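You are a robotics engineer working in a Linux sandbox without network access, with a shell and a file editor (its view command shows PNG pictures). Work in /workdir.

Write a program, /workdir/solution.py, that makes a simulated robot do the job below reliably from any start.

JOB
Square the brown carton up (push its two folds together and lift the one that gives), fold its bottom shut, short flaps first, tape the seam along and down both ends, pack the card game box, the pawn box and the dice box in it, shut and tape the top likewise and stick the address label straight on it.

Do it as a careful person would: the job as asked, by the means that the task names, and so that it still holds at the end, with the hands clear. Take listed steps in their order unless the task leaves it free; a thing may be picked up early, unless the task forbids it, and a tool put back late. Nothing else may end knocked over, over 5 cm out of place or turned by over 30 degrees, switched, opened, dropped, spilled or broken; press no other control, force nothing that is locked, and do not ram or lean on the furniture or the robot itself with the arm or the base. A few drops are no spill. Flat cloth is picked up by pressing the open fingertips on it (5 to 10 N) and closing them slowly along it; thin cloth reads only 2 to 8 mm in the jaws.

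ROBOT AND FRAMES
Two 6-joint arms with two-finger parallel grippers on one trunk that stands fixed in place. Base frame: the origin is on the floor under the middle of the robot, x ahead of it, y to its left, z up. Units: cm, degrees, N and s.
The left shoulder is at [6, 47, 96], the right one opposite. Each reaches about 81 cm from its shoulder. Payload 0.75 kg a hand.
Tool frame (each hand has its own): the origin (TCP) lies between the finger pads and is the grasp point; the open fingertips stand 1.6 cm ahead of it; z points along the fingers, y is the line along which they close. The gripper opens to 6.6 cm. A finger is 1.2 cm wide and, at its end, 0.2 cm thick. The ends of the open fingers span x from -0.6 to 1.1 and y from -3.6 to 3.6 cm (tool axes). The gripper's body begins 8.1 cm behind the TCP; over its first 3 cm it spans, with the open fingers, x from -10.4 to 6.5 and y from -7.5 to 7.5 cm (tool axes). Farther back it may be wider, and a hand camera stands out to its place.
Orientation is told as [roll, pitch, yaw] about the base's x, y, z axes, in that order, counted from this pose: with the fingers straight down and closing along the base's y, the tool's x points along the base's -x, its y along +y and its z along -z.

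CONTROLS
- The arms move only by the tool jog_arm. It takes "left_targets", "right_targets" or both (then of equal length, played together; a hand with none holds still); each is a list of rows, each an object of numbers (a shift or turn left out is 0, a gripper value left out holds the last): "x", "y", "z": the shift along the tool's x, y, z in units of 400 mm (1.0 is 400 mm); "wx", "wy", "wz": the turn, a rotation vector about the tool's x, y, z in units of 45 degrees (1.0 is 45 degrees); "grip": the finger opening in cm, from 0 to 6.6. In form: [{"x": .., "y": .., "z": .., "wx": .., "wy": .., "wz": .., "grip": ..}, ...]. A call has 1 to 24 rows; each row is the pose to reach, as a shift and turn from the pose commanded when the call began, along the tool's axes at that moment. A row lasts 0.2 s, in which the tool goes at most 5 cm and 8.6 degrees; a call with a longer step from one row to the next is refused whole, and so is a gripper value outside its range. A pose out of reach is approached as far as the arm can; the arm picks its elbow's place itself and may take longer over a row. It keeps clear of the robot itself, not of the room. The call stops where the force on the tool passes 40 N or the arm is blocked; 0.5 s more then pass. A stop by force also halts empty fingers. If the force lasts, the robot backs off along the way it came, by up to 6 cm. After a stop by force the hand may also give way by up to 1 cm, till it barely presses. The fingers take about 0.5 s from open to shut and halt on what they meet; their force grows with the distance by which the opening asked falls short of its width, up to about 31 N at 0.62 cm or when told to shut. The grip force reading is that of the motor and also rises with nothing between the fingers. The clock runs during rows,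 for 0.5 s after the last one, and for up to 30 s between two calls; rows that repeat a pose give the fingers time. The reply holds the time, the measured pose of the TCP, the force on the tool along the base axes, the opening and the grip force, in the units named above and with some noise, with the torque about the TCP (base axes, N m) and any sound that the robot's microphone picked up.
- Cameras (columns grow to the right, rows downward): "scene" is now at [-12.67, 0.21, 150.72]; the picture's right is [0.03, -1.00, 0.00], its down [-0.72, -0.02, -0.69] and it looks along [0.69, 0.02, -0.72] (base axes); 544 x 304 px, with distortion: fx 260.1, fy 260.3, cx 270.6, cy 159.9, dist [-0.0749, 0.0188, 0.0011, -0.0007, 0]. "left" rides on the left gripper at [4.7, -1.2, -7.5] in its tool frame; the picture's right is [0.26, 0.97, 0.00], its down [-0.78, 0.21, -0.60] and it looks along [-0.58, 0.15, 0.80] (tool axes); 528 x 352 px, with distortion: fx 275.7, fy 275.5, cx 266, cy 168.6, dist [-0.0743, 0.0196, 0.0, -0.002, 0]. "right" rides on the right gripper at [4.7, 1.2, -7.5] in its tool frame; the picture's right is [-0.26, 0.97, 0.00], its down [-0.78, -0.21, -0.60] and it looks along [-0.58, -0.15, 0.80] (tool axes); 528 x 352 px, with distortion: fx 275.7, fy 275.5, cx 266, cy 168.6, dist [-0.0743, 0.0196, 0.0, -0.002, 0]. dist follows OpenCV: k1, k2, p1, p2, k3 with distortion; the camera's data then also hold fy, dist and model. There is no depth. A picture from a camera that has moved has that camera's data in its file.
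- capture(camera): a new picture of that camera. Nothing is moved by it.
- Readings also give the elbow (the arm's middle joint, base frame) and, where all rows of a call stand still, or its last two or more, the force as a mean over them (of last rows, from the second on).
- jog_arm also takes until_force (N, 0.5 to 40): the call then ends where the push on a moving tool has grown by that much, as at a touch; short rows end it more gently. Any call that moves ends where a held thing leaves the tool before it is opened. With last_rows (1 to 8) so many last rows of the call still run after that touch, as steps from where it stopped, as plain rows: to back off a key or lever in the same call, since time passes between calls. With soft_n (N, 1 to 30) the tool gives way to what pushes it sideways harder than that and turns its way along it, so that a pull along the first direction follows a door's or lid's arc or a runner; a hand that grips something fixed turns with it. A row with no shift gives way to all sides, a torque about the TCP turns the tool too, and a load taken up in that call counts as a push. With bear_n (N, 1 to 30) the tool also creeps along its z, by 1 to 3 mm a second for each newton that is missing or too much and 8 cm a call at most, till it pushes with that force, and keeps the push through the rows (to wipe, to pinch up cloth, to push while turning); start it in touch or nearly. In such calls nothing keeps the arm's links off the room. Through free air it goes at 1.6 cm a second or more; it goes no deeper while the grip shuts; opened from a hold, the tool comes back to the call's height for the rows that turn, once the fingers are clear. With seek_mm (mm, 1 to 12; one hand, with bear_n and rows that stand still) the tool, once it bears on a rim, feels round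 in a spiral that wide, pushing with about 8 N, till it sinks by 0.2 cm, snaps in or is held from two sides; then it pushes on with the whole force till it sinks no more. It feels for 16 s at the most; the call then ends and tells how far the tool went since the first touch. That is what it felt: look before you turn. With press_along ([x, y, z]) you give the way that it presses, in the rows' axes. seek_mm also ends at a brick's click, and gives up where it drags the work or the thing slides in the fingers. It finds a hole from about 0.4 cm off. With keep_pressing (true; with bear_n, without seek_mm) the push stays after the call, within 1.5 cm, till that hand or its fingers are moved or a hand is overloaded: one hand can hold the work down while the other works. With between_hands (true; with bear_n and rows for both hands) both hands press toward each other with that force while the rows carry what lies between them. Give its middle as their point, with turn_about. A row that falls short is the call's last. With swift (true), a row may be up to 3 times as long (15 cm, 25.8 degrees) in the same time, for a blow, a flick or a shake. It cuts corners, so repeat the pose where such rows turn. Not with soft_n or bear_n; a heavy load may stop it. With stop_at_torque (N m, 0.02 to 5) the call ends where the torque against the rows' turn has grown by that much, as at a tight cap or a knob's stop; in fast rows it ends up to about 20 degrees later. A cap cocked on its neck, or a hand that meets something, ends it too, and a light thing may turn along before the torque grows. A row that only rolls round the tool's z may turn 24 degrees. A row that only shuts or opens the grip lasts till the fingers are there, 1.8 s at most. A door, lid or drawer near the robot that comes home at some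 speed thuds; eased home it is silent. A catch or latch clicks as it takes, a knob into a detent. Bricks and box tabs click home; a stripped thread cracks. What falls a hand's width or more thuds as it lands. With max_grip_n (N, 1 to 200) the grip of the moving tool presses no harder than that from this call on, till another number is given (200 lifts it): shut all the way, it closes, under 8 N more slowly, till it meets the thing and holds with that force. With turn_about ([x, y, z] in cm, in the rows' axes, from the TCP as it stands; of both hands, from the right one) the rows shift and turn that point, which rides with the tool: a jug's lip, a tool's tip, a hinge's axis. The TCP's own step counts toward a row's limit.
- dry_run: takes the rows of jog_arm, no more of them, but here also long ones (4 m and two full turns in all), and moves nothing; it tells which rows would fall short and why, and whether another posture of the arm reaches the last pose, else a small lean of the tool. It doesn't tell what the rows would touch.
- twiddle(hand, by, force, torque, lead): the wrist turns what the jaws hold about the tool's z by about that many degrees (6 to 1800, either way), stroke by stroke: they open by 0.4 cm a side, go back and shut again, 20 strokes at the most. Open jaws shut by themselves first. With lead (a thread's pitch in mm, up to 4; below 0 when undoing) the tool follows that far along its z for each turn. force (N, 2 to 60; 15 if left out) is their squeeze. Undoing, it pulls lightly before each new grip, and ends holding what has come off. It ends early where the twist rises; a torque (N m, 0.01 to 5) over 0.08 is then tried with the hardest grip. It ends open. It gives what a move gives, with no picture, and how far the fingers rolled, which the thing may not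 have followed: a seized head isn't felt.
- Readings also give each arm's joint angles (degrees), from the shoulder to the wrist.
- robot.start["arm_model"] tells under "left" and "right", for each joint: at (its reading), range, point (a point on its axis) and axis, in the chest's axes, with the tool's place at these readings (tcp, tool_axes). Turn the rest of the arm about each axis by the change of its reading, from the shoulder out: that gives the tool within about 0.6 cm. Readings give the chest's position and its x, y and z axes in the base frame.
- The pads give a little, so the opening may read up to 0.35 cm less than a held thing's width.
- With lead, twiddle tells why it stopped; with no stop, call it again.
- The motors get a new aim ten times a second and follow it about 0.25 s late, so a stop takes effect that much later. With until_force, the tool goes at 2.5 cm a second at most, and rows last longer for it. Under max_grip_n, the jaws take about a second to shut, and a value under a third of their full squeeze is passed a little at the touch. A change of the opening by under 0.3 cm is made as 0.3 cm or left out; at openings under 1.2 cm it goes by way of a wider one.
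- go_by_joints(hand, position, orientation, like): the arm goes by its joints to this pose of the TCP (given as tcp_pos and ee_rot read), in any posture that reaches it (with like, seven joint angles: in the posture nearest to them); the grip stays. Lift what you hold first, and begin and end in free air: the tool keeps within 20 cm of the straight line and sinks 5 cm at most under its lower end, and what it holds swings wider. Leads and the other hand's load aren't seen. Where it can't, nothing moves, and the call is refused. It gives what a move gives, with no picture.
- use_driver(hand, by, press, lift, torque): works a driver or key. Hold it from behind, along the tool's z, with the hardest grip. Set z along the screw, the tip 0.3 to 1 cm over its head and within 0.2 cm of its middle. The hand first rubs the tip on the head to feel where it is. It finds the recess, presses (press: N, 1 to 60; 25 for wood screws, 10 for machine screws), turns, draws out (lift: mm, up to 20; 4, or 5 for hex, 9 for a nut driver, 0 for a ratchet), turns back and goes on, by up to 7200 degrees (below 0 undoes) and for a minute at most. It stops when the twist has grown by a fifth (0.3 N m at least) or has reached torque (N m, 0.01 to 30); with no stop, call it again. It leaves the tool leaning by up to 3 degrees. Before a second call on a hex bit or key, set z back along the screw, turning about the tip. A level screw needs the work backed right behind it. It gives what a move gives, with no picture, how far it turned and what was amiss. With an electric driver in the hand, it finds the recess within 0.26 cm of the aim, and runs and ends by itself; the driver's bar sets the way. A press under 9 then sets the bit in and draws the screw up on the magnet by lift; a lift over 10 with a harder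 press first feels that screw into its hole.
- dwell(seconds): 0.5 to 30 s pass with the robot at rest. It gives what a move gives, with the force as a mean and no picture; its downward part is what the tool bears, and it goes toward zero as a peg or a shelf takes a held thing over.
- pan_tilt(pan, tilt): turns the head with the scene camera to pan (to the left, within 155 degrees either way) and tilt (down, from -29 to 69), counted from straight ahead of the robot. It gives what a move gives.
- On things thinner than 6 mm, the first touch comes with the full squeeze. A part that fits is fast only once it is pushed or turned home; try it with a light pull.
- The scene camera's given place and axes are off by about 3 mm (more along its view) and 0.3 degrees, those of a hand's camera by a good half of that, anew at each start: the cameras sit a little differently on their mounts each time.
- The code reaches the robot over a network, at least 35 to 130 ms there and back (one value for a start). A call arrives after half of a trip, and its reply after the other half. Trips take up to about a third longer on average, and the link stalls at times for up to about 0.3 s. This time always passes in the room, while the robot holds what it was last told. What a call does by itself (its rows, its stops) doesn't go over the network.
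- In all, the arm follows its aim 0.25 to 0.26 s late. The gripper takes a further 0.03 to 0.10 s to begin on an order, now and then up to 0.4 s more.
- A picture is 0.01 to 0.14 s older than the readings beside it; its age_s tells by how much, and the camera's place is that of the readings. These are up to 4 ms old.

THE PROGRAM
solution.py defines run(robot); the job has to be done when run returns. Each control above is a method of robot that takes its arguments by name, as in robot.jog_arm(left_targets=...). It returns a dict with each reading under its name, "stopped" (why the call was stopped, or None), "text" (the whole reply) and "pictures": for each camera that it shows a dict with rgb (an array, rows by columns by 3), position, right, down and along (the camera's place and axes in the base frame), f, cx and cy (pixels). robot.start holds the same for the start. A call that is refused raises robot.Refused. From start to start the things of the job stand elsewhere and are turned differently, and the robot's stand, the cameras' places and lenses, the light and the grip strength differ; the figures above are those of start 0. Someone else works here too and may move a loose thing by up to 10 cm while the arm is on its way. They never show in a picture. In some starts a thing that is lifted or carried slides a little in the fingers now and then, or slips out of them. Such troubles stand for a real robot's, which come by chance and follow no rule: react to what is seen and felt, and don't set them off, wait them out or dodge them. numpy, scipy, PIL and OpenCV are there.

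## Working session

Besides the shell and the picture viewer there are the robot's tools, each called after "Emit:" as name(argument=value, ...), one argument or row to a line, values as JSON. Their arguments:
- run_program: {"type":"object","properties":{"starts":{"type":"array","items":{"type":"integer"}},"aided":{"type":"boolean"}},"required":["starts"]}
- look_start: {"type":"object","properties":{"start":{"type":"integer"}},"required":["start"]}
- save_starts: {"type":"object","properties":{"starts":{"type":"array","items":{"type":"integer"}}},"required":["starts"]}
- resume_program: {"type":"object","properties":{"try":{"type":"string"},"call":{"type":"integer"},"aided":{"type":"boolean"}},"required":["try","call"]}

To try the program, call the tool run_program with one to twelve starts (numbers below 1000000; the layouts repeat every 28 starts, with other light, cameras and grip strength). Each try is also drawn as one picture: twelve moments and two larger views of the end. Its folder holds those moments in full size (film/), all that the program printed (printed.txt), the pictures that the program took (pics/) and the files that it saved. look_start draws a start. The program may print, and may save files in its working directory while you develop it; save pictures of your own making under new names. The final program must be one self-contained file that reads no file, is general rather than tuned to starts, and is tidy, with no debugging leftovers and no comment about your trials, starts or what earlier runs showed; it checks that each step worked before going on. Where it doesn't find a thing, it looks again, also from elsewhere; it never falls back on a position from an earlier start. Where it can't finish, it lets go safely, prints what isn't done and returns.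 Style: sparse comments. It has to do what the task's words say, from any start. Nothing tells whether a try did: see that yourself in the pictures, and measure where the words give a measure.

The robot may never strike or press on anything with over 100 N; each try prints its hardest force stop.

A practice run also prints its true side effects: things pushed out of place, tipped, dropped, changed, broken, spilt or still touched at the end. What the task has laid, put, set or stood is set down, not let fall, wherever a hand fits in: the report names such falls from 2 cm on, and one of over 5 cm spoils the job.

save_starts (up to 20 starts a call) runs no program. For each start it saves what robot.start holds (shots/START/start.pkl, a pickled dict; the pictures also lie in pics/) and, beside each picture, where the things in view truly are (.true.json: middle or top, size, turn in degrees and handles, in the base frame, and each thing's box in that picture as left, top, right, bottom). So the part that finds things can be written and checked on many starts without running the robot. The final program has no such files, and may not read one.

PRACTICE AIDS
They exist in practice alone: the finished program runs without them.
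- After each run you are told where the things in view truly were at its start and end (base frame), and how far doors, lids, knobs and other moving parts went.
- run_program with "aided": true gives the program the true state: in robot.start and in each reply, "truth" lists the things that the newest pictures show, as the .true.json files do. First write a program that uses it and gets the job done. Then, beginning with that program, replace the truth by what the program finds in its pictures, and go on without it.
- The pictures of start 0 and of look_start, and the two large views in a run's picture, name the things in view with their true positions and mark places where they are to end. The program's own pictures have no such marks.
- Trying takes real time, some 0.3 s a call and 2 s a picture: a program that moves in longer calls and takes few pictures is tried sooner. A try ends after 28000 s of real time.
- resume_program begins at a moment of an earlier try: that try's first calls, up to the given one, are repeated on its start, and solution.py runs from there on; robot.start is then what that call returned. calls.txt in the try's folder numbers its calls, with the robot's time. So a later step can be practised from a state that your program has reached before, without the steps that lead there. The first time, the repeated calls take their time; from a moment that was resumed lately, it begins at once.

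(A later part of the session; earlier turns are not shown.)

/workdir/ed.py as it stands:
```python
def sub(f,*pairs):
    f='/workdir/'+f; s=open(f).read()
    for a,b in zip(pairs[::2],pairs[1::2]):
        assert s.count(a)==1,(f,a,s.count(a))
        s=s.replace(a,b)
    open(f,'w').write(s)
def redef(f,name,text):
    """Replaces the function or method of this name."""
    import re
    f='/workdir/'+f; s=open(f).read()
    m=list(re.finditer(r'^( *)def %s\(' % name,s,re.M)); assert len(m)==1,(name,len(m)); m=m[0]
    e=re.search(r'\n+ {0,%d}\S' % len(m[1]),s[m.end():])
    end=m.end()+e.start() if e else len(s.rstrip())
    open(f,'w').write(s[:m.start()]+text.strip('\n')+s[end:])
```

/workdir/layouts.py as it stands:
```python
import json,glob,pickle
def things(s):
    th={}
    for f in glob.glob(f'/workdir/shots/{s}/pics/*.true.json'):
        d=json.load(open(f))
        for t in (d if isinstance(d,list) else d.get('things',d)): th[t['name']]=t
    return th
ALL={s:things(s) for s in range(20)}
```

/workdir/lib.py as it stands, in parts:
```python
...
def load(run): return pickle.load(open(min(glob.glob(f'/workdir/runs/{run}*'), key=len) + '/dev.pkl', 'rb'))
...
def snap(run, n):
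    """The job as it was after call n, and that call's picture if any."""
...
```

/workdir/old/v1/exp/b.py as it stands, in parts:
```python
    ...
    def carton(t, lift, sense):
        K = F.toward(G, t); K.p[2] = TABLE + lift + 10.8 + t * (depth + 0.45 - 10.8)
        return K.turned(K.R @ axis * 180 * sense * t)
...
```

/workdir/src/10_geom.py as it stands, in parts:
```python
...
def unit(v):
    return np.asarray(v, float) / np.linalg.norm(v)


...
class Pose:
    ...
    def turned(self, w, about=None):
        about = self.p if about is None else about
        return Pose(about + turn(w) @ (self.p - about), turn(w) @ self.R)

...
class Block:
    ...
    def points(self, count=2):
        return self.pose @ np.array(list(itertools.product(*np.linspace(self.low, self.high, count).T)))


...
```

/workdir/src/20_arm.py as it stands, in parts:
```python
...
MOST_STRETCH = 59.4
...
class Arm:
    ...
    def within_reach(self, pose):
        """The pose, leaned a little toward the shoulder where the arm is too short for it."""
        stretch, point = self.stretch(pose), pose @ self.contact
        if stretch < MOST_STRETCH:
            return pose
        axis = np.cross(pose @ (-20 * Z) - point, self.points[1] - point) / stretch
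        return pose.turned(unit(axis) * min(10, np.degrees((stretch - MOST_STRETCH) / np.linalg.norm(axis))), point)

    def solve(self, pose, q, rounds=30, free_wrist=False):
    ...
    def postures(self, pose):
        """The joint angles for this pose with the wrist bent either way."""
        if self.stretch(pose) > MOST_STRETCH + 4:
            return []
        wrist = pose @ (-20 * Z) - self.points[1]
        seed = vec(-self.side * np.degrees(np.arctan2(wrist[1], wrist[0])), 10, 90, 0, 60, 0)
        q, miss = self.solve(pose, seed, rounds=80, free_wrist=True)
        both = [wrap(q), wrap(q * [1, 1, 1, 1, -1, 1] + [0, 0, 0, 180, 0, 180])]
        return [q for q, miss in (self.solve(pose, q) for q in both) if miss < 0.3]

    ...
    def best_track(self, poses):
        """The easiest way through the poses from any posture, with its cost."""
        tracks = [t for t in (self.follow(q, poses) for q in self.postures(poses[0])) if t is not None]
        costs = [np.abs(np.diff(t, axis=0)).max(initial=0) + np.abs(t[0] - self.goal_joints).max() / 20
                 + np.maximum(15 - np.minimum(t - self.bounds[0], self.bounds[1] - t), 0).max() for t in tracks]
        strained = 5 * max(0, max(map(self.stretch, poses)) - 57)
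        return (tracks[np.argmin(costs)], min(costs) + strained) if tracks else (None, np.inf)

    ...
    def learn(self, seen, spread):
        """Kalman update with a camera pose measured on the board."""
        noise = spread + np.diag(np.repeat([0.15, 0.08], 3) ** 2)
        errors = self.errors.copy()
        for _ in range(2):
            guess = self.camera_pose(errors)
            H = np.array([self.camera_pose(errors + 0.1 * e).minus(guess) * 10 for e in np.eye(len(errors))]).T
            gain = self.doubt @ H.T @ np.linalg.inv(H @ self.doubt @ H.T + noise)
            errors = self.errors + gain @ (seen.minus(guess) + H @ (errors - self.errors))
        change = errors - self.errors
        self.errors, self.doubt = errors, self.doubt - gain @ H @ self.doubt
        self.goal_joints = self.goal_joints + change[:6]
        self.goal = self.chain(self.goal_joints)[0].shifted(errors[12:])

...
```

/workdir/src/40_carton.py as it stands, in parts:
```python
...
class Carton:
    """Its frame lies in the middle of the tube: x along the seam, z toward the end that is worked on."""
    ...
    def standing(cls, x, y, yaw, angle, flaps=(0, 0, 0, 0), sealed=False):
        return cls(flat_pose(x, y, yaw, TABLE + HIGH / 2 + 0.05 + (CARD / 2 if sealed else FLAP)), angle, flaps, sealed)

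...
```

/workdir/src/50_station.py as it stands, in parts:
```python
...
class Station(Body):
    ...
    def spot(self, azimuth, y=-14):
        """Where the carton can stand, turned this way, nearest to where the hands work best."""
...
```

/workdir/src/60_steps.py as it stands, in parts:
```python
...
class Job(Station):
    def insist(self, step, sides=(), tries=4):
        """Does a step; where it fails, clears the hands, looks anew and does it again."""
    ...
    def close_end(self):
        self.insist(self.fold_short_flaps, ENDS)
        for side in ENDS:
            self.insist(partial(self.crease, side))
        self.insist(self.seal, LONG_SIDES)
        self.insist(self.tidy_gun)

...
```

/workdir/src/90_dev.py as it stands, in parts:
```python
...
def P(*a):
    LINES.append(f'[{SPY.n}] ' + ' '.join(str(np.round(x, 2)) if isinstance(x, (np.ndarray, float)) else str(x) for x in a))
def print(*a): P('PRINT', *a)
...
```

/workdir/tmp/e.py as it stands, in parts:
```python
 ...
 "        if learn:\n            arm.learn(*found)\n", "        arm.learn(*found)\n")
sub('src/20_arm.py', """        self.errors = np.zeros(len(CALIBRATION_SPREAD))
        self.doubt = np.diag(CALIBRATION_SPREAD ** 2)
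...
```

```bash
cd /workdir && cat dry.py | cut -c1-260
```

```text
# offline run of solution.py with a robot that follows exactly; catches reach errors
import sys, os, pickle, numpy as np
sys.path.insert(0, '/workdir'); import shape
g = {'__name__': 'sol'}
src = open('/workdir/solution.py').read()
exec(compile(src, 'solution.py', 'exec'), g)
import layouts
N = int(os.environ.get('LAYOUT', 0))
class Stub:
    class Refused(Exception): pass
    def __init__(s): s.start = pickle.load(open(f'/workdir/shots/{N}/start.pkl', 'rb')) if not g['RESUME'] else {}; s.t = 0; s.lo = {}; s.hi = {}; s.near = {}; s.exact = {}
    def __getattr__(s, name):
        def call(**kw):
            job = g['SPY'].job; r = dict(stopped=None, text='', clock=s.t, heard='rip' if name == 'jog_arm' else '')
            tr = {}
            for a in (job.left, job.right):
                tr[a] = [(a.joints, a.opening)]
                q = a.joints; p = a.reading; w = a.opening
                rows = kw.get(a.name + '_targets')
                if rows:
                    last = g['Pose']()
                    for row in rows:
                        l = g['Pose'](40 * np.array([row[k] for k in 'xyz']), g['turn'](45 * np.array([row['w' + k] for k in 'xyz'])))
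                        d = l.minus(last); last = l; w = row.get('grip', w) or 2.17
                        if np.linalg.norm(d[:3]) > 8.6 or np.linalg.norm(d[3:]) > 5: print('ROW TOO LONG', g['SPY'].n, d.round(1))
                        p = a.command @ l; q2 = a.solve(p.shifted(a.errors[12:]), q)[0]
                        if abs(q2 - q).max() > 24: print('FAST JOINT', g['SPY'].n, a.name, (q2 - q).round(), q.round())
                        q = q2; tr[a].append((q, w))
                        s.lo[a.name] = np.minimum(s.lo.get(a.name, q), q); s.hi[a.name] = np.maximum(s.hi.get(a.name, q), q)
                if kw.get('hand') == a.name: q = np.delete(kw['like'], 2); p = a.chain(q)[0]
                if rows and s.exact.get(a) is not None: q = s.exact[a] - a.errors[:6]; p = a.chain(q)[0]
                r.update({a.name + '_tcp_pos': p.p, a.name + '_ee_rot': g['to_rpy'](p.R), a.name + '_joint angles': np.insert(q, 2, 0), a.name + '_ft_force': [0, 0, 0], a.name + '_torque': [0, 0, 0], a.name + '_gripper_width': w, a.name + '_gripper_force': 4})
            s.exact = {}
            where = [f.name for f in __import__('traceback').extract_stack()[3:-2]]
            n = max(map(len, tr.values())); worst = {}
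            for k in sorted(set(range(1, n, 3)) | {n - 1} - {0}):
                cl = {a: shape.cloud(a, t[min(k, len(t) - 1)][0] + a.errors[:6], t[min(k, len(t) - 1)][1]) for a, t in tr.items()}
                found = {'arms': shape.gap(*cl.values())}
                for a, c in cl.items():
                    found[a.name + ' table'] = min((round(float((v[:, 2] - np.where(v[:, 0] < 21, 83.3, 75.9)).min()), 1) + 1.5 * (p == 'finger'), p) for p, v in c.items())
                    for key, ob in job.things.items():
                        if key not in ('table', 'stand') and not (key == 'carton' and set(where) & {'pack', 'crease', 'flip', 'swivel', 'run', 'square_up', 'stand_up', 'fold_short_flaps', 'fold_long_flaps'}): found[a.name + ' ' + key] = min((round(float(ob.dis
                for key, f in found.items(): worst[key] = min(worst.get(key, f), f)
            for key, f in worst.items():
                if f[0] < (2.5 if key == 'arms' else 1.2) and f[0] < s.near.get((key, *f[1:]), 99) - 0.5: s.near[(key, *f[1:])] = f[0]; print('NEAR', g['SPY'].n + 1, key, *f, *where[-5:-2])
            s.t += 0.6 + 0.2 * max(len(kw.get(k + '_targets', [])) for k in ('left', 'right')) + kw.get('seconds', 0)
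            if name == 'capture': r['pictures'] = {kw['camera']: pickle.load(open('/workdir/shots/0/start.pkl', 'rb'))['pictures'][kw['camera']]}
            return r
        return call
os.makedirs(f'/workdir/tmp/dry{N}', exist_ok=True); os.chdir(f'/workdir/tmp/dry{N}')
r = Stub()
if not g['RESUME']:
    th = layouts.ALL[N]; b = th['packing board']
    def find_board(c): g['SPY'].truth.update(th); return g['flat_pose'](*b['centre'][:2], b['yaw'] + 90)
    g['find_board'] = find_board; g['locate_camera'] = lambda c, b, s: (c.pose, np.eye(6) * 1e-4)
g['Station'].locate = lambda j, c, name, near=None: None if name == 'label' and j.left.held else near if near else j.things[name].pose if name in j.things else (lambda p: g['flat_pose'](*p.p[:2], g['wrap'](p.yaw, 180), 75.9 + g['BOUNDS'][name][0]))(g['true_pos
g['Station'].locate_carton = lambda j, c, like, sides=(): (0, like if like.angle > 5 else g['true_carton'](j, g['Carton'].lying(j.board, 2), th))
g['Station'].shows_inside = (lambda f: lambda j, n: (f(j, n), True)[1])(g['Station'].shows_inside); g['PATIENCE'] = 0; g['Station'].seen = (0,)
def seize(j, arm, name, least, most, force=200): j.grip(arm, max(0.01, (least + most) / 2)); arm.held = (name, least)
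g['Body'].seize = seize
g['TP'] = lambda *a: None; g['TS'] = lambda j, c, *a: c
plain = g['short_steps']; MARG = {}; STEPS = set(vars(g['Job'])) - {'hold', 'put'} | {'make_way', 'shows_inside', 'lookout', 'leave'}
def short_steps(plans):
    where = [f.name for f in __import__('traceback').extract_stack() if f.name in STEPS][-1:]
    for a, st in plans.items():
        for s_ in st:
            m = np.minimum(s_[3] - a.bounds[0], a.bounds[1] - s_[3]); m[2] = 99; e = MARG.setdefault((*where, a.name), [0, (99, 0), 99]); e[:] = max(e[0], a.stretch(s_[0])), min(e[1], (m.min(), m.argmin())), min(e[2], abs(s_[3][4]))
    out = plain(plans); r.exact = {a: st[:24][-1][3] for a, st in out.items()}; return out
g['short_steps'] = short_steps
g['STIFFNESS'] *= 1e3
g['run'](r)
log = open('log.txt').read()
print(log if len(sys.argv) > 1 else log[log.index('Traceback'):] if 'Traceback' in log else 'ok', 'time', round(r.t))
pickle.dump(MARG, open('marg.pkl', 'wb'))
for k in r.lo: print(k, r.lo[k].round(), r.hi[k].round())
```

Emit:
save_starts(
  starts=[20,21,22,23,24,25,26,27],
)

```text
shots/20: start.pkl, pics/000_scene.true.json, pics/000_right.true.json, pics/000_left.true.json
shots/21: start.pkl, pics/000_scene.true.json, pics/000_right.true.json, pics/000_left.true.json
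shots/22: start.pkl, pics/000_scene.true.json, pics/000_right.true.json, pics/000_left.true.json
shots/23: start.pkl, pics/000_scene.true.json, pics/000_right.true.json, pics/000_left.true.json
shots/24: start.pkl, pics/000_scene.true.json, pics/000_right.true.json, pics/000_left.true.json
shots/25: start.pkl, pics/000_scene.true.json, pics/000_right.true.json, pics/000_left.true.json
shots/26: start.pkl, pics/000_scene.true.json, pics/000_right.true.json, pics/000_left.true.json
shots/27: start.pkl, pics/000_scene.true.json, pics/000_right.true.json, pics/000_left.true.json
```

```bash
cd /workdir && cat layouts.py; cat > tmp/r.py <<'E'
import sys; sys.path.insert(0,'/workdir')
from lib import *
class Stop(Exception): pass
def stretch(j, step, carton):
    j=copy.copy(j); j.things=dict(j.things); j.carton=carton; out={}
    j.swivel=lambda *a: None
    def reach(arm,pose,then=(),**k):
        out[arm.name]=(max(map(arm.stretch,[pose,*then])), int(np.argmax([arm.stretch(p) for p in [pose,*then]])), arm.best_track([pose,*then])[0] is not None)
        if len(out)==2: raise Stop
    j.reach=reach; j.spot=lambda *a: carton.pose
    try: getattr(j,step)()
    except Stop: pass
    return out
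j,_=snap('106_start23',54)
for step,yaw,ang in (('fold_short_flaps',-60,80),('fold_short_flaps',-60,90),('fold_short_flaps',-60,102),('fold_short_flaps',-60,114),('fold_long_flaps',-32,90),('flip',-34,90)):
    print(step,ang)
    for x in (39,43,47):
        row=[stretch(j,step,Carton.standing(x,y,yaw,ang)) for y in (-12,-14,-16,-18,-20,-22)]
        print('  ',x,*[f"{o['left'][0]:.1f}@{o['left'][1]}{'' if o['left'][2] else '!'}" for o in row],'| R',*[f"{o['right'][0]:.0f}{'' if o['right'][2] else '!'}" for o in row])
for path in sorted(glob.glob('runs/104*')+glob.glob('runs/106*')+glob.glob('runs/09[35]*')):
    run=os.path.basename(path); d=load(run); n=next((e['n'] for e in d['log'] if 'stand_up' in e['fn']),None)
    if n: j,_=snap(run,n); print(int(run[9:])%28,*[j.spot(*a).p[:2].astype(int) for a in ((-60,),(-32,),(30,-16))],end='; ')
E
python3 tmp/r.py
```

```text
import json,glob,pickle
def things(s):
    th={}
    for f in glob.glob(f'/workdir/shots/{s}/pics/*.true.json'):
        d=json.load(open(f))
        for t in (d if isinstance(d,list) else d.get('things',d)): th[t['name']]=t
    return th
ALL={s:things(s) for s in range(20)}
fold_short_flaps 80
   39 58.0@4 59.6@4 61.2@4 62.9@4 64.5@4! 66.2@4! | R 56 55 55 55 54 54
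   43 60.0@4 61.5@4 63.1@4 64.7@4! 66.3@4! 68.0@4! | R 59 59 58 58 58 58
   47 62.2@4 63.7@4 65.2@4! 66.7@4! 68.3@4! 69.9@4! | R 63 62 62 62 61 61
fold_short_flaps 90
   39 58.0@4 59.6@4 61.2@4 62.9@4 64.6@4! 66.3@4! | R 54 54 53 53 53 53
   43 59.9@4 61.5@4 63.1@4 64.7@4! 66.3@4! 68.0@4! | R 58 57 57 57 56 56
   47 62.1@4 63.6@4 65.1@4! 66.7@4! 68.3@4! 69.9@4! | R 61 61 60 60 60 60
fold_short_flaps 102
   39 58.0@4 59.6@4 61.3@4 63.0@4 64.7@4 66.4@4! | R 53 52 52 51 51 51
   43 59.9@4 61.5@4 63.1@4 64.7@4! 66.4@4! 68.0@4! | R 56 55 55 55 55 55
   47 62.0@4 63.5@4 65.1@4! 66.7@4! 68.3@4! 69.9@4! | R 60 59 59 58 58 58
fold_short_flaps 114
   39 58.0@4 59.6@4 61.3@4 63.0@4 64.7@4 66.4@4! | R 53 53 52 51 50 50
   43 59.9@4 61.5@4 63.1@4 64.7@4! 66.4@4! 68.0@4! | R 57 56 55 54 54 53
   47 61.9@4 63.5@4 65.0@4! 66.6@4! 68.2@4! 69.9@4! | R 60 59 58 58 57 57
fold_long_flaps 90
   39 54.6@0 55.8@0 57.1@0 58.6@2 60.2@2 61.7@2 | R 35 34 33 32 31 31
   43 57.4@0 58.5@0 59.8@0 61.0@0 62.4@2 64.0@2! | R 38 37 36 35 35 34
   47 60.3@0 61.4@0 62.5@0 63.8@0! 65.0@0! 66.4@2! | R 41 40 39 39 38 37
flip 90
   39 45.6@12 46.9@12 48.3@12 49.7@12 51.1@12 52.6@12 | R 47 47 47 47 47 47
   43 48.6@12 49.9@12 51.1@12 52.5@12 53.8@12 55.2@12 | R 51 51 51 51 51 51
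   47 51.8@12 53.0@12 54.2@12 55.4@12 56.7@12 58.0@12 | R 55 55 55 55 55 55
3 [ 43 -14] [ 43 -14] [ 43 -16]; 4 [ 43 -14] [ 43 -14] [ 43 -16]; 5 [ 43 -14] [ 43 -14] [ 43 -16]; 6 [ 43 -14] [ 43 -14] [ 43 -16]; 7 [ 43 -14] [ 43 -14] [ 43 -16]; 8 [ 43 -14] [ 43 -14] [ 43 -16]; 9 [ 42 -15] [ 43 -14] [ 43 -16]; 10 [ 43 -14] [ 43 -14] [ 43 -16]; 11 [ 40 -16] [ 43 -15] [ 43 -19]; 12 [ 43 -14] [ 43 -14] [ 43 -16]; 13 [ 43 -14] [ 43 -14] [ 43 -16]; 14 [ 43 -15] [ 43 -16] [ 43 -16]; 16 [ 43 -14] [ 43 -14] [ 43 -16]; 17 [ 43 -14] [ 43 -14] [ 43 -16]; 19 [ 43 -14] [ 43 -14] [ 43 -16]; 0 [ 43 -14] [ 43 -14] [ 43 -16]; 1 [ 43 -14] [ 43 -14] [ 43 -16]; 2 [ 45 -13] [ 45 -13] [ 45 -14]; 3 [ 43 -14] [ 43 -14] [ 43 -16]; 4 [ 43 -14] [ 43 -14] [ 43 -16]; 5 [ 43 -14] [ 43 -14] [ 43 -16]; 6 [ 43 -14] [ 43 -14] [ 43 -16]; 15 [ 43 -14] [ 43 -14] [ 43 -16]; 7 [ 43 -14] [ 43 -14] [ 43 -16]; 8 [ 43 -14] [ 43 -14] [ 43 -16]; 12 [ 43 -14] [ 43 -14] [ 43 -16]; 14 [ 43 -15] [ 43 -16] [ 43 -16]; 16 [ 43 -14] [ 43 -14] [ 43 -16]; 9 [ 42 -15] [ 43 -14] [ 43 -16]; 13 [ 43 -14] [ 43 -14] [ 43 -16]; 11 [ 41 -17] [ 43 -15] [ 43 -19]; 7 [ 43 -14] [ 43 -14] [ 43 -16]; 1 [ 43 -14] [ 43 -14] [ 43 -16]; 19 [ 43 -14] [ 43 -14] [ 43 -16]; 4 [ 43 -14] [ 43 -14] [ 43 -16]; 21 [ 44 -16] [ 45 -18] [ 43 -16]; 23 [ 42 -20] [ 42 -21] [ 44 -18]; 
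```

```bash
cd /workdir && sed -i 's/range(20)}/range(28)}/' layouts.py && sed -i 's/seq 0 19/seq 0 27/g' dryall && python3 - <<'E'
from ed import *
sub('src/20_arm.py',"""        stretch, point = self.stretch(pose), pose @ self.contact
        if stretch < MOST_STRETCH:
            return pose
        axis = np.cross(pose @ (-20 * Z) - point, self.points[1] - point) / stretch
        return pose.turned(unit(axis) * min(10, np.degrees((stretch - MOST_STRETCH) / np.linalg.norm(axis))), point)
""","""        for _ in range(2):
            stretch, point = self.stretch(pose), pose @ self.contact
            if stretch > MOST_STRETCH:
                axis = np.cross(pose @ (-20 * Z) - point, self.points[1] - point) / stretch
                pose = pose.turned(unit(axis) * min(11, np.degrees((stretch - MOST_STRETCH) / np.linalg.norm(axis))), point)
        return pose
""")
sub('src/20_arm.py',"leaned a little toward","leaned toward")
sub('src/20_arm.py',"MOST_STRETCH + 4","MOST_STRETCH + 7")
E
python3 tmp/r.py | head -20; cat exp/common.py | head -20; cat > exp/x.py <<'E'
PATIENCE = 2
def experiment(j):
    j.close_end(); j.insist(j.flip)
    P('ALL DONE')
E
NODRY=1 ./mk exp/x.py 106_start23 54
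```

```text
fold_short_flaps 80
   39 58.0@4 59.6@4 61.2@4 62.9@4 64.5@4 66.2@4 | R 56 55 55 55 54 54
   43 60.0@4 61.5@4 63.1@4 64.7@4 66.3@4 68.0@4 | R 59 59 58 58 58 58
   47 62.2@4 63.7@4 65.2@4 66.7@4 68.3@4 69.9@4! | R 63 62 62 62 61 61
fold_short_flaps 90
   39 58.0@4 59.6@4 61.2@4 62.9@4 64.6@4 66.3@4 | R 54 54 53 53 53 53
   43 59.9@4 61.5@4 63.1@4 64.7@4 66.3@4 68.0@4 | R 58 57 57 57 56 56
   47 62.1@4 63.6@4 65.1@4 66.7@4 68.3@4 69.9@4! | R 61 61 60 60 60 60
fold_short_flaps 102
   39 58.0@4 59.6@4 61.3@4 63.0@4 64.7@4 66.4@4 | R 53 52 52 51 51 51
   43 59.9@4 61.5@4 63.1@4 64.7@4 66.4@4 68.0@4 | R 56 55 55 55 55 55
   47 62.0@4 63.5@4 65.1@4 66.7@4 68.3@4! 69.9@4! | R 60 59 59 58 58 58
fold_short_flaps 114
   39 58.0@4 59.6@4 61.3@4 63.0@4 64.7@4 66.4@4 | R 53 53 52 51 50 50
   43 59.9@4 61.5@4 63.1@4 64.7@4 66.4@4 68.0@4 | R 57 56 55 54 54 53
   47 61.9@4 63.5@4 65.0@4 66.6@4 68.2@4! 69.9@4! | R 60 59 58 58 57 57
fold_long_flaps 90
   39 54.6@0 55.8@0 57.1@0 58.6@2 60.2@2 61.7@2 | R 35 34 33 32 31 31
   43 57.4@0 58.5@0 59.8@0 61.0@0 62.4@2 64.0@2 | R 38 37 36 35 35 34
   47 60.3@0 61.4@0 62.5@0 63.8@0 65.0@0 66.4@2 | R 41 40 39 39 38 37
def watch(arm, eye, target, up=-1):
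    z = unit(np.asarray(target, float) - eye); cam = Pose(eye, aim(z, -up * Z))
    return cam @ arm.eye.inv()
def LT(j, cam='left'):
    j.picture(cam); t = SPY.fresh.get('address label')
    if t: P('  L', t['centre'], t.get('yaw'), t.get('tilt'), t.get('size'), 'in tool', j.left.pose.inv() @ (t['centre'] + true_offset(j)), [k for k in SPY.fresh if 'label' in k])
```

```bash
cd /workdir && ls && wc -l src/* && cat exp/x.py && cat mk
```

```text
__pycache__
bd.py
cases.py
ccases.py
cover.py
cv.py
dev.py
dry.py
dryall
ed.py
ev.py
ev2.py
ev3.py
exp
final
flakes.py
knocks
layouts.py
lg
lib.py
longs
lq
lqq
marg
mk
mont.py
old
pic
pics
rect.py
runs
see
shape.py
shotlib.py
shots
show.py
solution.py
src
start0
t_cal.py
t_fit.py
t_fit2.py
t_grid.py
t_gun.py
tapes
tmp
zoom
   203 src/10_geom.py
   442 src/20_arm.py
   104 src/30_board.py
   116 src/35_sight.py
    74 src/40_carton.py
   122 src/45_tape.py
   287 src/50_station.py
   729 src/60_steps.py
   189 src/90_dev.py
  2266 total
PATIENCE = 2
def experiment(j):
    j.close_end(); j.insist(j.flip)
    P('ALL DONE')
#!/bin/bash
# mk exp.py [run call]
cd /workdir; { cat src/[1-9]*.py; if [ -n "$2" ]; then echo "RESUME = ('$2', $3)"; else echo "RESUME = None"; fi; cat exp/common.py $1; } > solution.py; python3 -m py_compile solution.py
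[ -n "$2" ] && [ -z "$NODRY" ] && python3 dry.py
true
```

```bash
cd /workdir && cat src/50_station.py
```

```text
BOXES = {'card game box': vec(9.0, 5.6, 2.2), 'pawn box': vec(7.0, 5.2, 3.0), 'dice box': vec(5.8, 4.0, 2.0)}
COLOURS = {'tape gun': 'blue', 'label': 'white', 'card game box': 'green', 'pawn box': 'blue', 'dice box': 'red',
           'carton': 'brown'}
# For each rigid thing: how high its frame lies over the board, and its corners in that frame.
BOUNDS = {'tape gun': (2.9, (-29.5, -1.2, -2.9), (1.2, 11.4, 2.7)), 'label': (7.5, (-5.7, -3.8, -0.05), (5.7, 3.8, 0)),
          **{name: (0, size * (-0.5, -0.5, 0), size * (0.5, 0.5, 1)) for name, size in BOXES.items()}}


def coloured_shape(name):
    """Faces and edge weights of the part of a thing that has its colour: of the gun, the handle and the hub."""
    if name != 'tape gun':
        return box_faces(*BOUNDS[name][1:]), np.full((6, 4), 0.25 if name == 'label' else 0.5)
    hub = [vec(-10.5, 6, 2.6) + 3.7 * np.array([0 * X, *(heading(a + b) for b in (0, 22.5, 45))]) for a in range(0, 360, 45)]
    return np.vstack([box_faces((-29.5, 2.1, -1.6), (-16.5, 4.6, 1.6)), hub]), np.array([[0.5] * 4] * 6 + [[0, 1, 1, 0]] * 8)


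class Station(Body):
    """Finds the things on the board and keeps track of them."""
    vain_looks = 0

    def look(self, arm, slack=0.7):
        """A picture of this hand's camera, placed by the board's lines where they show."""
        camera = self.picture(arm.name).at(arm.camera_pose())
        found = locate_camera(camera, self.board, slack)
        if found is None:
            return camera
        arm.learn(*found)
        expected = np.diag(np.repeat([0.6 * slack, 0.3 * slack], 3) ** 2)
        change = expected @ np.linalg.solve(expected + found[1], found[0].minus(arm.camera_pose()))
        return camera.at(arm.camera_pose().nudged(change))

    def park(self, *arms):
        for arm in arms:
            pose = Pose((24, 52 * arm.side, 108), DOWN)
            if np.linalg.norm(pose.p - arm.goal.p) > 2:
                self.reach(arm, pose)

    def views(self, arms):
        """Pictures of the board, from the head and then from the hands that are free to move."""
        self.park(*arms)
        yield self.picture('scene')
        yield self.picture('scene')
        for arm in arms:
            for y in (28, 8) if arm is self.left else (-42, -18):
                self.reach(arm, Pose((30, y, 112), DOWN), grip=6.6)
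                yield self.look(arm)
            self.park(arm)

    def get_bearings(self):
        for arm in self.arms:
            self.jump(arm, arm.solve(Pose((30, 38 * arm.side, 108), DOWN), arm.joints)[0])
        self.park(*self.arms)
        for pan, tilt in ((-12, 50), (0, 45), (-25, 55)):
            self.take(self.robot.pan_tilt(pan=pan, tilt=tilt))
            self.backdrop = self.picture('scene')
            self.board = find_board(self.backdrop)
            if self.board:
                break
        else:
            raise Failed('the packing board was not found')
        self.things['leaflet'] = Block(self.board, (24, -60, 0), (60, 60, 26))

    def calibrate(self):
        """Learns the arms' errors from three views of the board each, which have to agree."""
        views = {self.right: [((40, -32, 100), (0, 20, 0)), ((45, -20, 97), (20, 0, 90)), ((40, -8, 99), (10, -5, -50))],
                 self.left: [((45, 33, 99), (-5, 0, -90)), ((36, 31, 100), (-10, 20, 0)), ((40, 26, 99), (-25, 0, 40))]}
        for order in itertools.permutations(range(3)):
            surprises = []
            for arm in views:
                arm.forget(arm.command)
            for k, slack in zip(order, (3, 1.5, 1.5)):
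                self.drive({arm: [Pose(poses[k][0] + self.board.p * Y, from_rpy(poses[k][1]))]
                            for arm, poses in views.items()}, spin=40)
                for arm in views:
                    expected = arm.camera_pose()
                    surprises.append(np.linalg.norm(self.look(arm, slack).pose.minus(expected)[:3]))
            P('surprises', np.array(surprises), np.array([np.diag(arm.doubt).max() for arm in views])) #dev
            if FORCE and FORCE.pop(): P('  tip', *[a.chain(vec(50, 20, 80, 0, 80, 30) + a.errors[:6])[0].p + a.errors[12:] for a in views]); continue #dev
            if max(surprises[2:]) < 1.3 and max(np.diag(arm.doubt).max() for arm in views) < 1.5:
                return
        raise Failed('the hand cameras could not be placed on the board')

    def hidden(self, camera):
        """The pixels that the robot may cover."""
        solids = []
        for arm in self.arms:
            if camera.name == arm.name:
                solids += [arm.pose @ finger_points(arm.opening, side, 0.15) for side in (-1, 1)]
            elif camera.name == 'scene':
                points, radii = arm.hull(arm.joints + arm.errors[:6])
                solids += [arm.pose @ HAND, *(arm.pose @ finger_points(arm.opening, side, 0.5) for side in (-1, 1))]
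                solids += [middle + 5 * np.vstack([camera.pose.R.T, -camera.pose.R.T]) for middle in points[radii > 0]]
        return camera.covered(solids)

    def sight(self, camera, name):
        grey = mat_colour(camera, self.board)
        evidence = likeness(camera, COLOURS[name], grey)
        if name == 'carton' and camera.name == 'scene':
            # Wood is brown too, so beside the mat only what has changed counts.
            change = cv2.GaussianBlur(np.log((camera.image + 10) / (self.backdrop.image + 10)), (0, 0), 0.7)
            change = np.linalg.norm(change - np.median(change, (0, 1)), axis=-1)
            wood = likeness(self.backdrop, 'brown', grey) > -0.5
            wood &= ~camera.covered([Block(self.board, (-MAT[0], -MAT[1], 0), (*MAT, 0)).points()])
            evidence[wood] = np.minimum(evidence, np.clip(4 * change - 0.8, -0.5, 0.5))[wood]
        if name == 'carton' and 'tape gun' in self.things:
            evidence[camera.covered([Block(self.things['tape gun'].pose, (-16, 0, -2.9), (-5, 12, 2.7)).points()])] *= 0.1
        for other in self.things.keys() & ('tape gun', 'label') if name == 'pawn box' else ():
            taken = camera.covered(self.things[other].pose @ coloured_shape(other)[0])
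            evidence[cv2.dilate(taken.astype(np.uint8), np.ones((5, 5))) > 0] = -1
        return Sight(camera, evidence, self.hidden(camera))

    def note(self, name, pose):
        self.things[name] = Block(pose, *BOUNDS[name][1:])
        if name == 'label':
            self.things['feeder'] = Block(pose, (-3.4, -6, -7.5), (8.6, 6, 0))

    def locate(self, camera, name, near=None):
        """The pose of a thing that lies level, near a given one or anywhere on the board; None if it doesn't show."""
        sight, (faces, weights) = self.sight(camera, name), coloured_shape(name)
        if near:
            faces, weights, z = faces[:6], weights[:6], near.p[2]
            groups = [[(*near.p[:2], near.yaw + yaw) for yaw in (range(-90, 90, 15) if name in BOXES else [0])]]
        else:
            middle, z = faces[:6].mean((0, 1)), TABLE + BOUNDS[name][0]
            groups = [[(*(p - turn(Z * yaw) @ middle)[:2], yaw) for yaw in range(-90, 270 if name == 'tape gun' else 90, 15)]
                      for p in sight.patches(self.board, z + middle[2], np.ptp(faces[:6], axis=(0, 1))[:2].mean())]
        fits = [flat_pose(*search(lambda x: sight.score(flat_pose(*x, z) @ faces, weights), guesses, vec(0.7, 0.7, 7)), z)
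                for guesses in groups]
        if name == 'label' and not near:
            # Unlike a patch of sun, the label has the black front of its feeder under it.
            front = np.linspace((-3.4, -3, -5), (-3.4, 3, -5), 9)
            fits = [pose for pose in fits if np.mean(camera.sample(pose @ front) / mat_colour(camera, self.board)) < 0.5]
        if name == 'tape gun':
            fits = sorted(fits, key=lambda pose: sight.score(pose @ faces, weights))[-1:]
        pose = max(fits, key=lambda pose: sight.quality(pose @ faces), default=None)
        self.seen = (sight.quality(pose @ faces), sight, (pose @ faces, weights)) if pose else (0, sight, None) #dev
        return pose if pose and sight.quality(pose @ faces) > (0.45 if near else 0.8 if name == 'label' else 0.65) else None

    def find(self, name, arms=None, camera=None):
        """Looks whether the thing is still where it was, and else for its new place."""
        was = self.things[name].pose if name in self.things else None
        for camera in itertools.chain([camera] if camera else [], self.views(self.arms if arms is None else arms)):
            pose = was and self.locate(camera, name, was)
            if pose and np.linalg.norm(pose.p - was.p) < 1.2:
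                return
            pose = self.locate(camera, name)
            TP(self, name, pose) #dev
            if pose:
                return self.note(name, pose)
        raise Failed(f'the {name} was not found')

    def lookout(self, arm, target, then):
        """Brings the hand to where its camera has the target in full view, if it can, turned as for the poses to come."""
        for way, after in ((0, then), (0, []), (60, []), (-60, []), (180, [])):
            upright = turn(Z * (way + (0, 45, -45)[self.vain_looks % 3])) @ aim(-Z, then[0].R[:, 1])
            poses = [tip(target, upright @ turn(-Y * tilt), arm.eye @ (distance * Z))
                     for tilt in (10, 0, -15, 25) for distance in (22, 27)]
            costs = [self.effort(arm, [pose, *after[:1]]) + arm.best_track([pose, *after])[1] / 2 + k
                     for k, pose in enumerate(poses)]
            if min(costs) < np.inf:
                break
        self.reach(arm, poses[np.argmin(costs)], after, grip=6.6)

    def confirm(self, arm, name, close=False):
        """The exact pose of a thing that this hand's camera has to see about where it was."""
        was, middle = self.things[name].pose, coloured_shape(name)[0][:6].mean((0, 1))
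        pose = self.locate(self.picture(arm.name).at(arm.camera_pose()) if close else self.look(arm), name, was)
        TP(self, name, pose) #dev
        self.vain_looks = 0 if pose or close else self.vain_looks + 1
        if pose:
            self.note(name, pose)
        slack = 2 if not close else 0.8 if name in BOXES else 1.1
        if not pose or np.linalg.norm(pose @ middle - was @ middle) > slack or abs(pose.minus(was)[2]) > 10 * slack:
            raise Failed(f'the {name} has moved')
        return pose

    def gun_seated(self):
        """Whether the held handle looks as wide as it does when it is deep between the fingers."""
        camera = self.picture('right').at(self.right.camera_pose())
        band = Block(self.right.pose @ GUN_GRIP.inv(), (-19.5, 1.35, 1.3), (-17.5, 5.35, 1.3)).points(20)
        width = 4 * np.mean(camera.sample(band, likeness(camera, 'blue', mat_colour(camera, self.board))) > -0.3)
        P('  handle', width) #dev
        return width > 1.72

    def expect(self, carton, *maybe):
        """Notes how the carton should be now, and how else it may be if the step has failed."""
        self.carton, self.maybe, self.things['carton'] = carton, maybe, carton.block()
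        return carton

    def locate_carton(self, camera, like, sides=()):
        """Score and state of a carton that lies or stands as the given one does; fits the flaps of these sides."""
        sight, flaps = self.sight(camera, 'carton'), like.flaps.copy()
        frame, steps = like.pose if like.upright else like.base, vec(1, 1, 4, 5)
        play = 2.4 if like.sealed or min(flaps[:2]) > 55 else 65
        expected = vec(*frame.p[:2], frame.yaw, like.angle)

        def made(x):
            if like.upright:
                return Carton.standing(*x[:3], np.clip(x[3], 90 - play, 90 + play), flaps, like.sealed)
            return Carton.lying(flat_pose(*x[:3]), np.clip(x[3], 2, 135))

        def score(x):
            surprise = np.r_[5 * np.tanh((x - expected) / steps / 3), 7 * np.tanh((flaps - like.flaps) / 20)]
            return sight.score(*made(x).shape()) - surprise @ surprise

        def flap_score(side, angle):
            flaps[side] = angle
            return score(x)

        x = search(score, expected + np.array(list(itertools.product((-1.2, 0, 1.2), repeat=4))) * steps, steps)
        if sight.quality(made(x).shape()[0]) < 0.75 or np.abs((x - expected) / steps).max() > 2:
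            angles = {like.angle, 90 - play * 0.6, 90 + play * 0.6} if like.upright else (4, 30, 55, 80)
            guesses = [(*(self.board @ vec(a, b, 0))[:2], frame.yaw + yaw, angle) for a in range(-16, 13, 4)
                       for b in range(-20, 25, 4) for yaw in range(-45, 46, 15) for angle in angles]
            x = max(x, search(score, guesses, 2 * steps), key=score)
        for side in 2 * sides:
            flaps[side] = max(range(-21, 112 if side in ENDS else 91, 3), key=lambda angle: flap_score(side, angle))
            x = climb(score, x, steps / 2)
        self.seen = sight.quality(made(x).shape()[0]), sight, made(x).shape() #dev
        return (score(x), made(x)) if sight.quality(made(x).shape()[0]) > 0.5 else (-np.inf, None)

    def see_carton(self, sides=(), arms=None):
        self.things['carton'] = self.carton.block()
        for camera in self.views(self.arms if arms is None else arms):
            fits = [self.locate_carton(camera, like, sides) for like in (self.carton, *self.maybe)]
            carton = max(fits, key=lambda fit: fit[0])[1]
            if self.maybe: P('  scores', [round(f[0], 0) for f in fits]); self.locate_carton(camera, carton or self.carton) #dev
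            carton = TS(self, carton, carton or self.carton, sides) #dev
            if carton:
                return self.expect(carton)
        raise Failed('the carton was not found')

    def shows_inside(self, name):
        """Whether the right hand's camera sees this box in the open carton; glare may hide it from one place."""
        arm, top = self.right, self.carton.rim.shifted(FLAP * Z)
        for eye in ((-5, 0, 15), (3, 3, 15)):
            poses = [top @ Pose(R=turn(Z * way)) @ tip(eye, pointing(0, 112), arm.eye.p) for way in (0, 180)]
            self.reach(arm, min(poses, key=lambda pose: self.effort(arm, [pose])), grip=6.6)
            camera = self.picture(arm.name).at(arm.camera_pose())
            inside = camera.covered([Block(self.carton.pose, (-10, -7.5, 0), (10, 7.5, 0)).points()])
            inside &= (camera.image.max(-1) > 45) & ~self.hidden(camera)
            count = (self.sight(camera, name).coarse[inside] > (-0.9 if COLOURS[name] == 'green' else 0.45)).sum()
            P('  inside', count); INSIDE(self) #dev
            if count > 300:
                return True
        return False

    def fallen_in(self, name):
        """Looks for a box that has left the hand, and tells whether it is in the carton."""
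        if self.shows_inside(name):
            return True
        self.find(name)
        if self.carton.block().distance(self.things[name].pose.p + Z) < 0:
            del self.things[name]
        return name not in self.things

    def watch_carton(self, sides=(), slack=1.2):
        """Looks at the carton past the hands, which stay where they are; it has to be about as expected."""
        seen = self.locate_carton(self.picture('scene'), self.carton, sides)[1]
        seen = TS(self, seen, self.carton, sides) #dev
        miss = (seen or self.carton).pose.minus(self.carton.pose)
        if np.linalg.norm(miss[3:]) > slack or abs(miss[2]) > 5 * slack:
            raise Failed('the carton has moved')
        return seen or self.carton

    def survey(self):
        self.get_bearings()
        self.calibrate()
        camera = next(self.views(self.arms))
        for name in BOUNDS:
            self.find(name, camera=camera)
        self.gun_home = self.things['tape gun'].pose
        self.expect(Carton.lying(self.board, 2))
        self.see_carton()

    def spot(self, azimuth, y=-14):
        """Where the carton can stand, turned this way, nearest to where the hands work best."""
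        others = [block.points(4) for name, block in self.things.items() if name in (*BOUNDS, 'feeder')]

        def cost(pose):
            room = Carton(pose).block().distance(np.vstack([*others, np.zeros(3)])).min()
            overhang = max(0, -10.5 - (self.board.inv() @ pose.p)[0])
            return np.hypot(1.5 * (pose.p[0] - 43), pose.p[1] - y) + 5 * max(0, 2.5 - room) + 5 * overhang

        return min((flat_pose(a, b, azimuth) for a in range(39, 50) for b in range(y - 8, y + 11)), key=cost)
```

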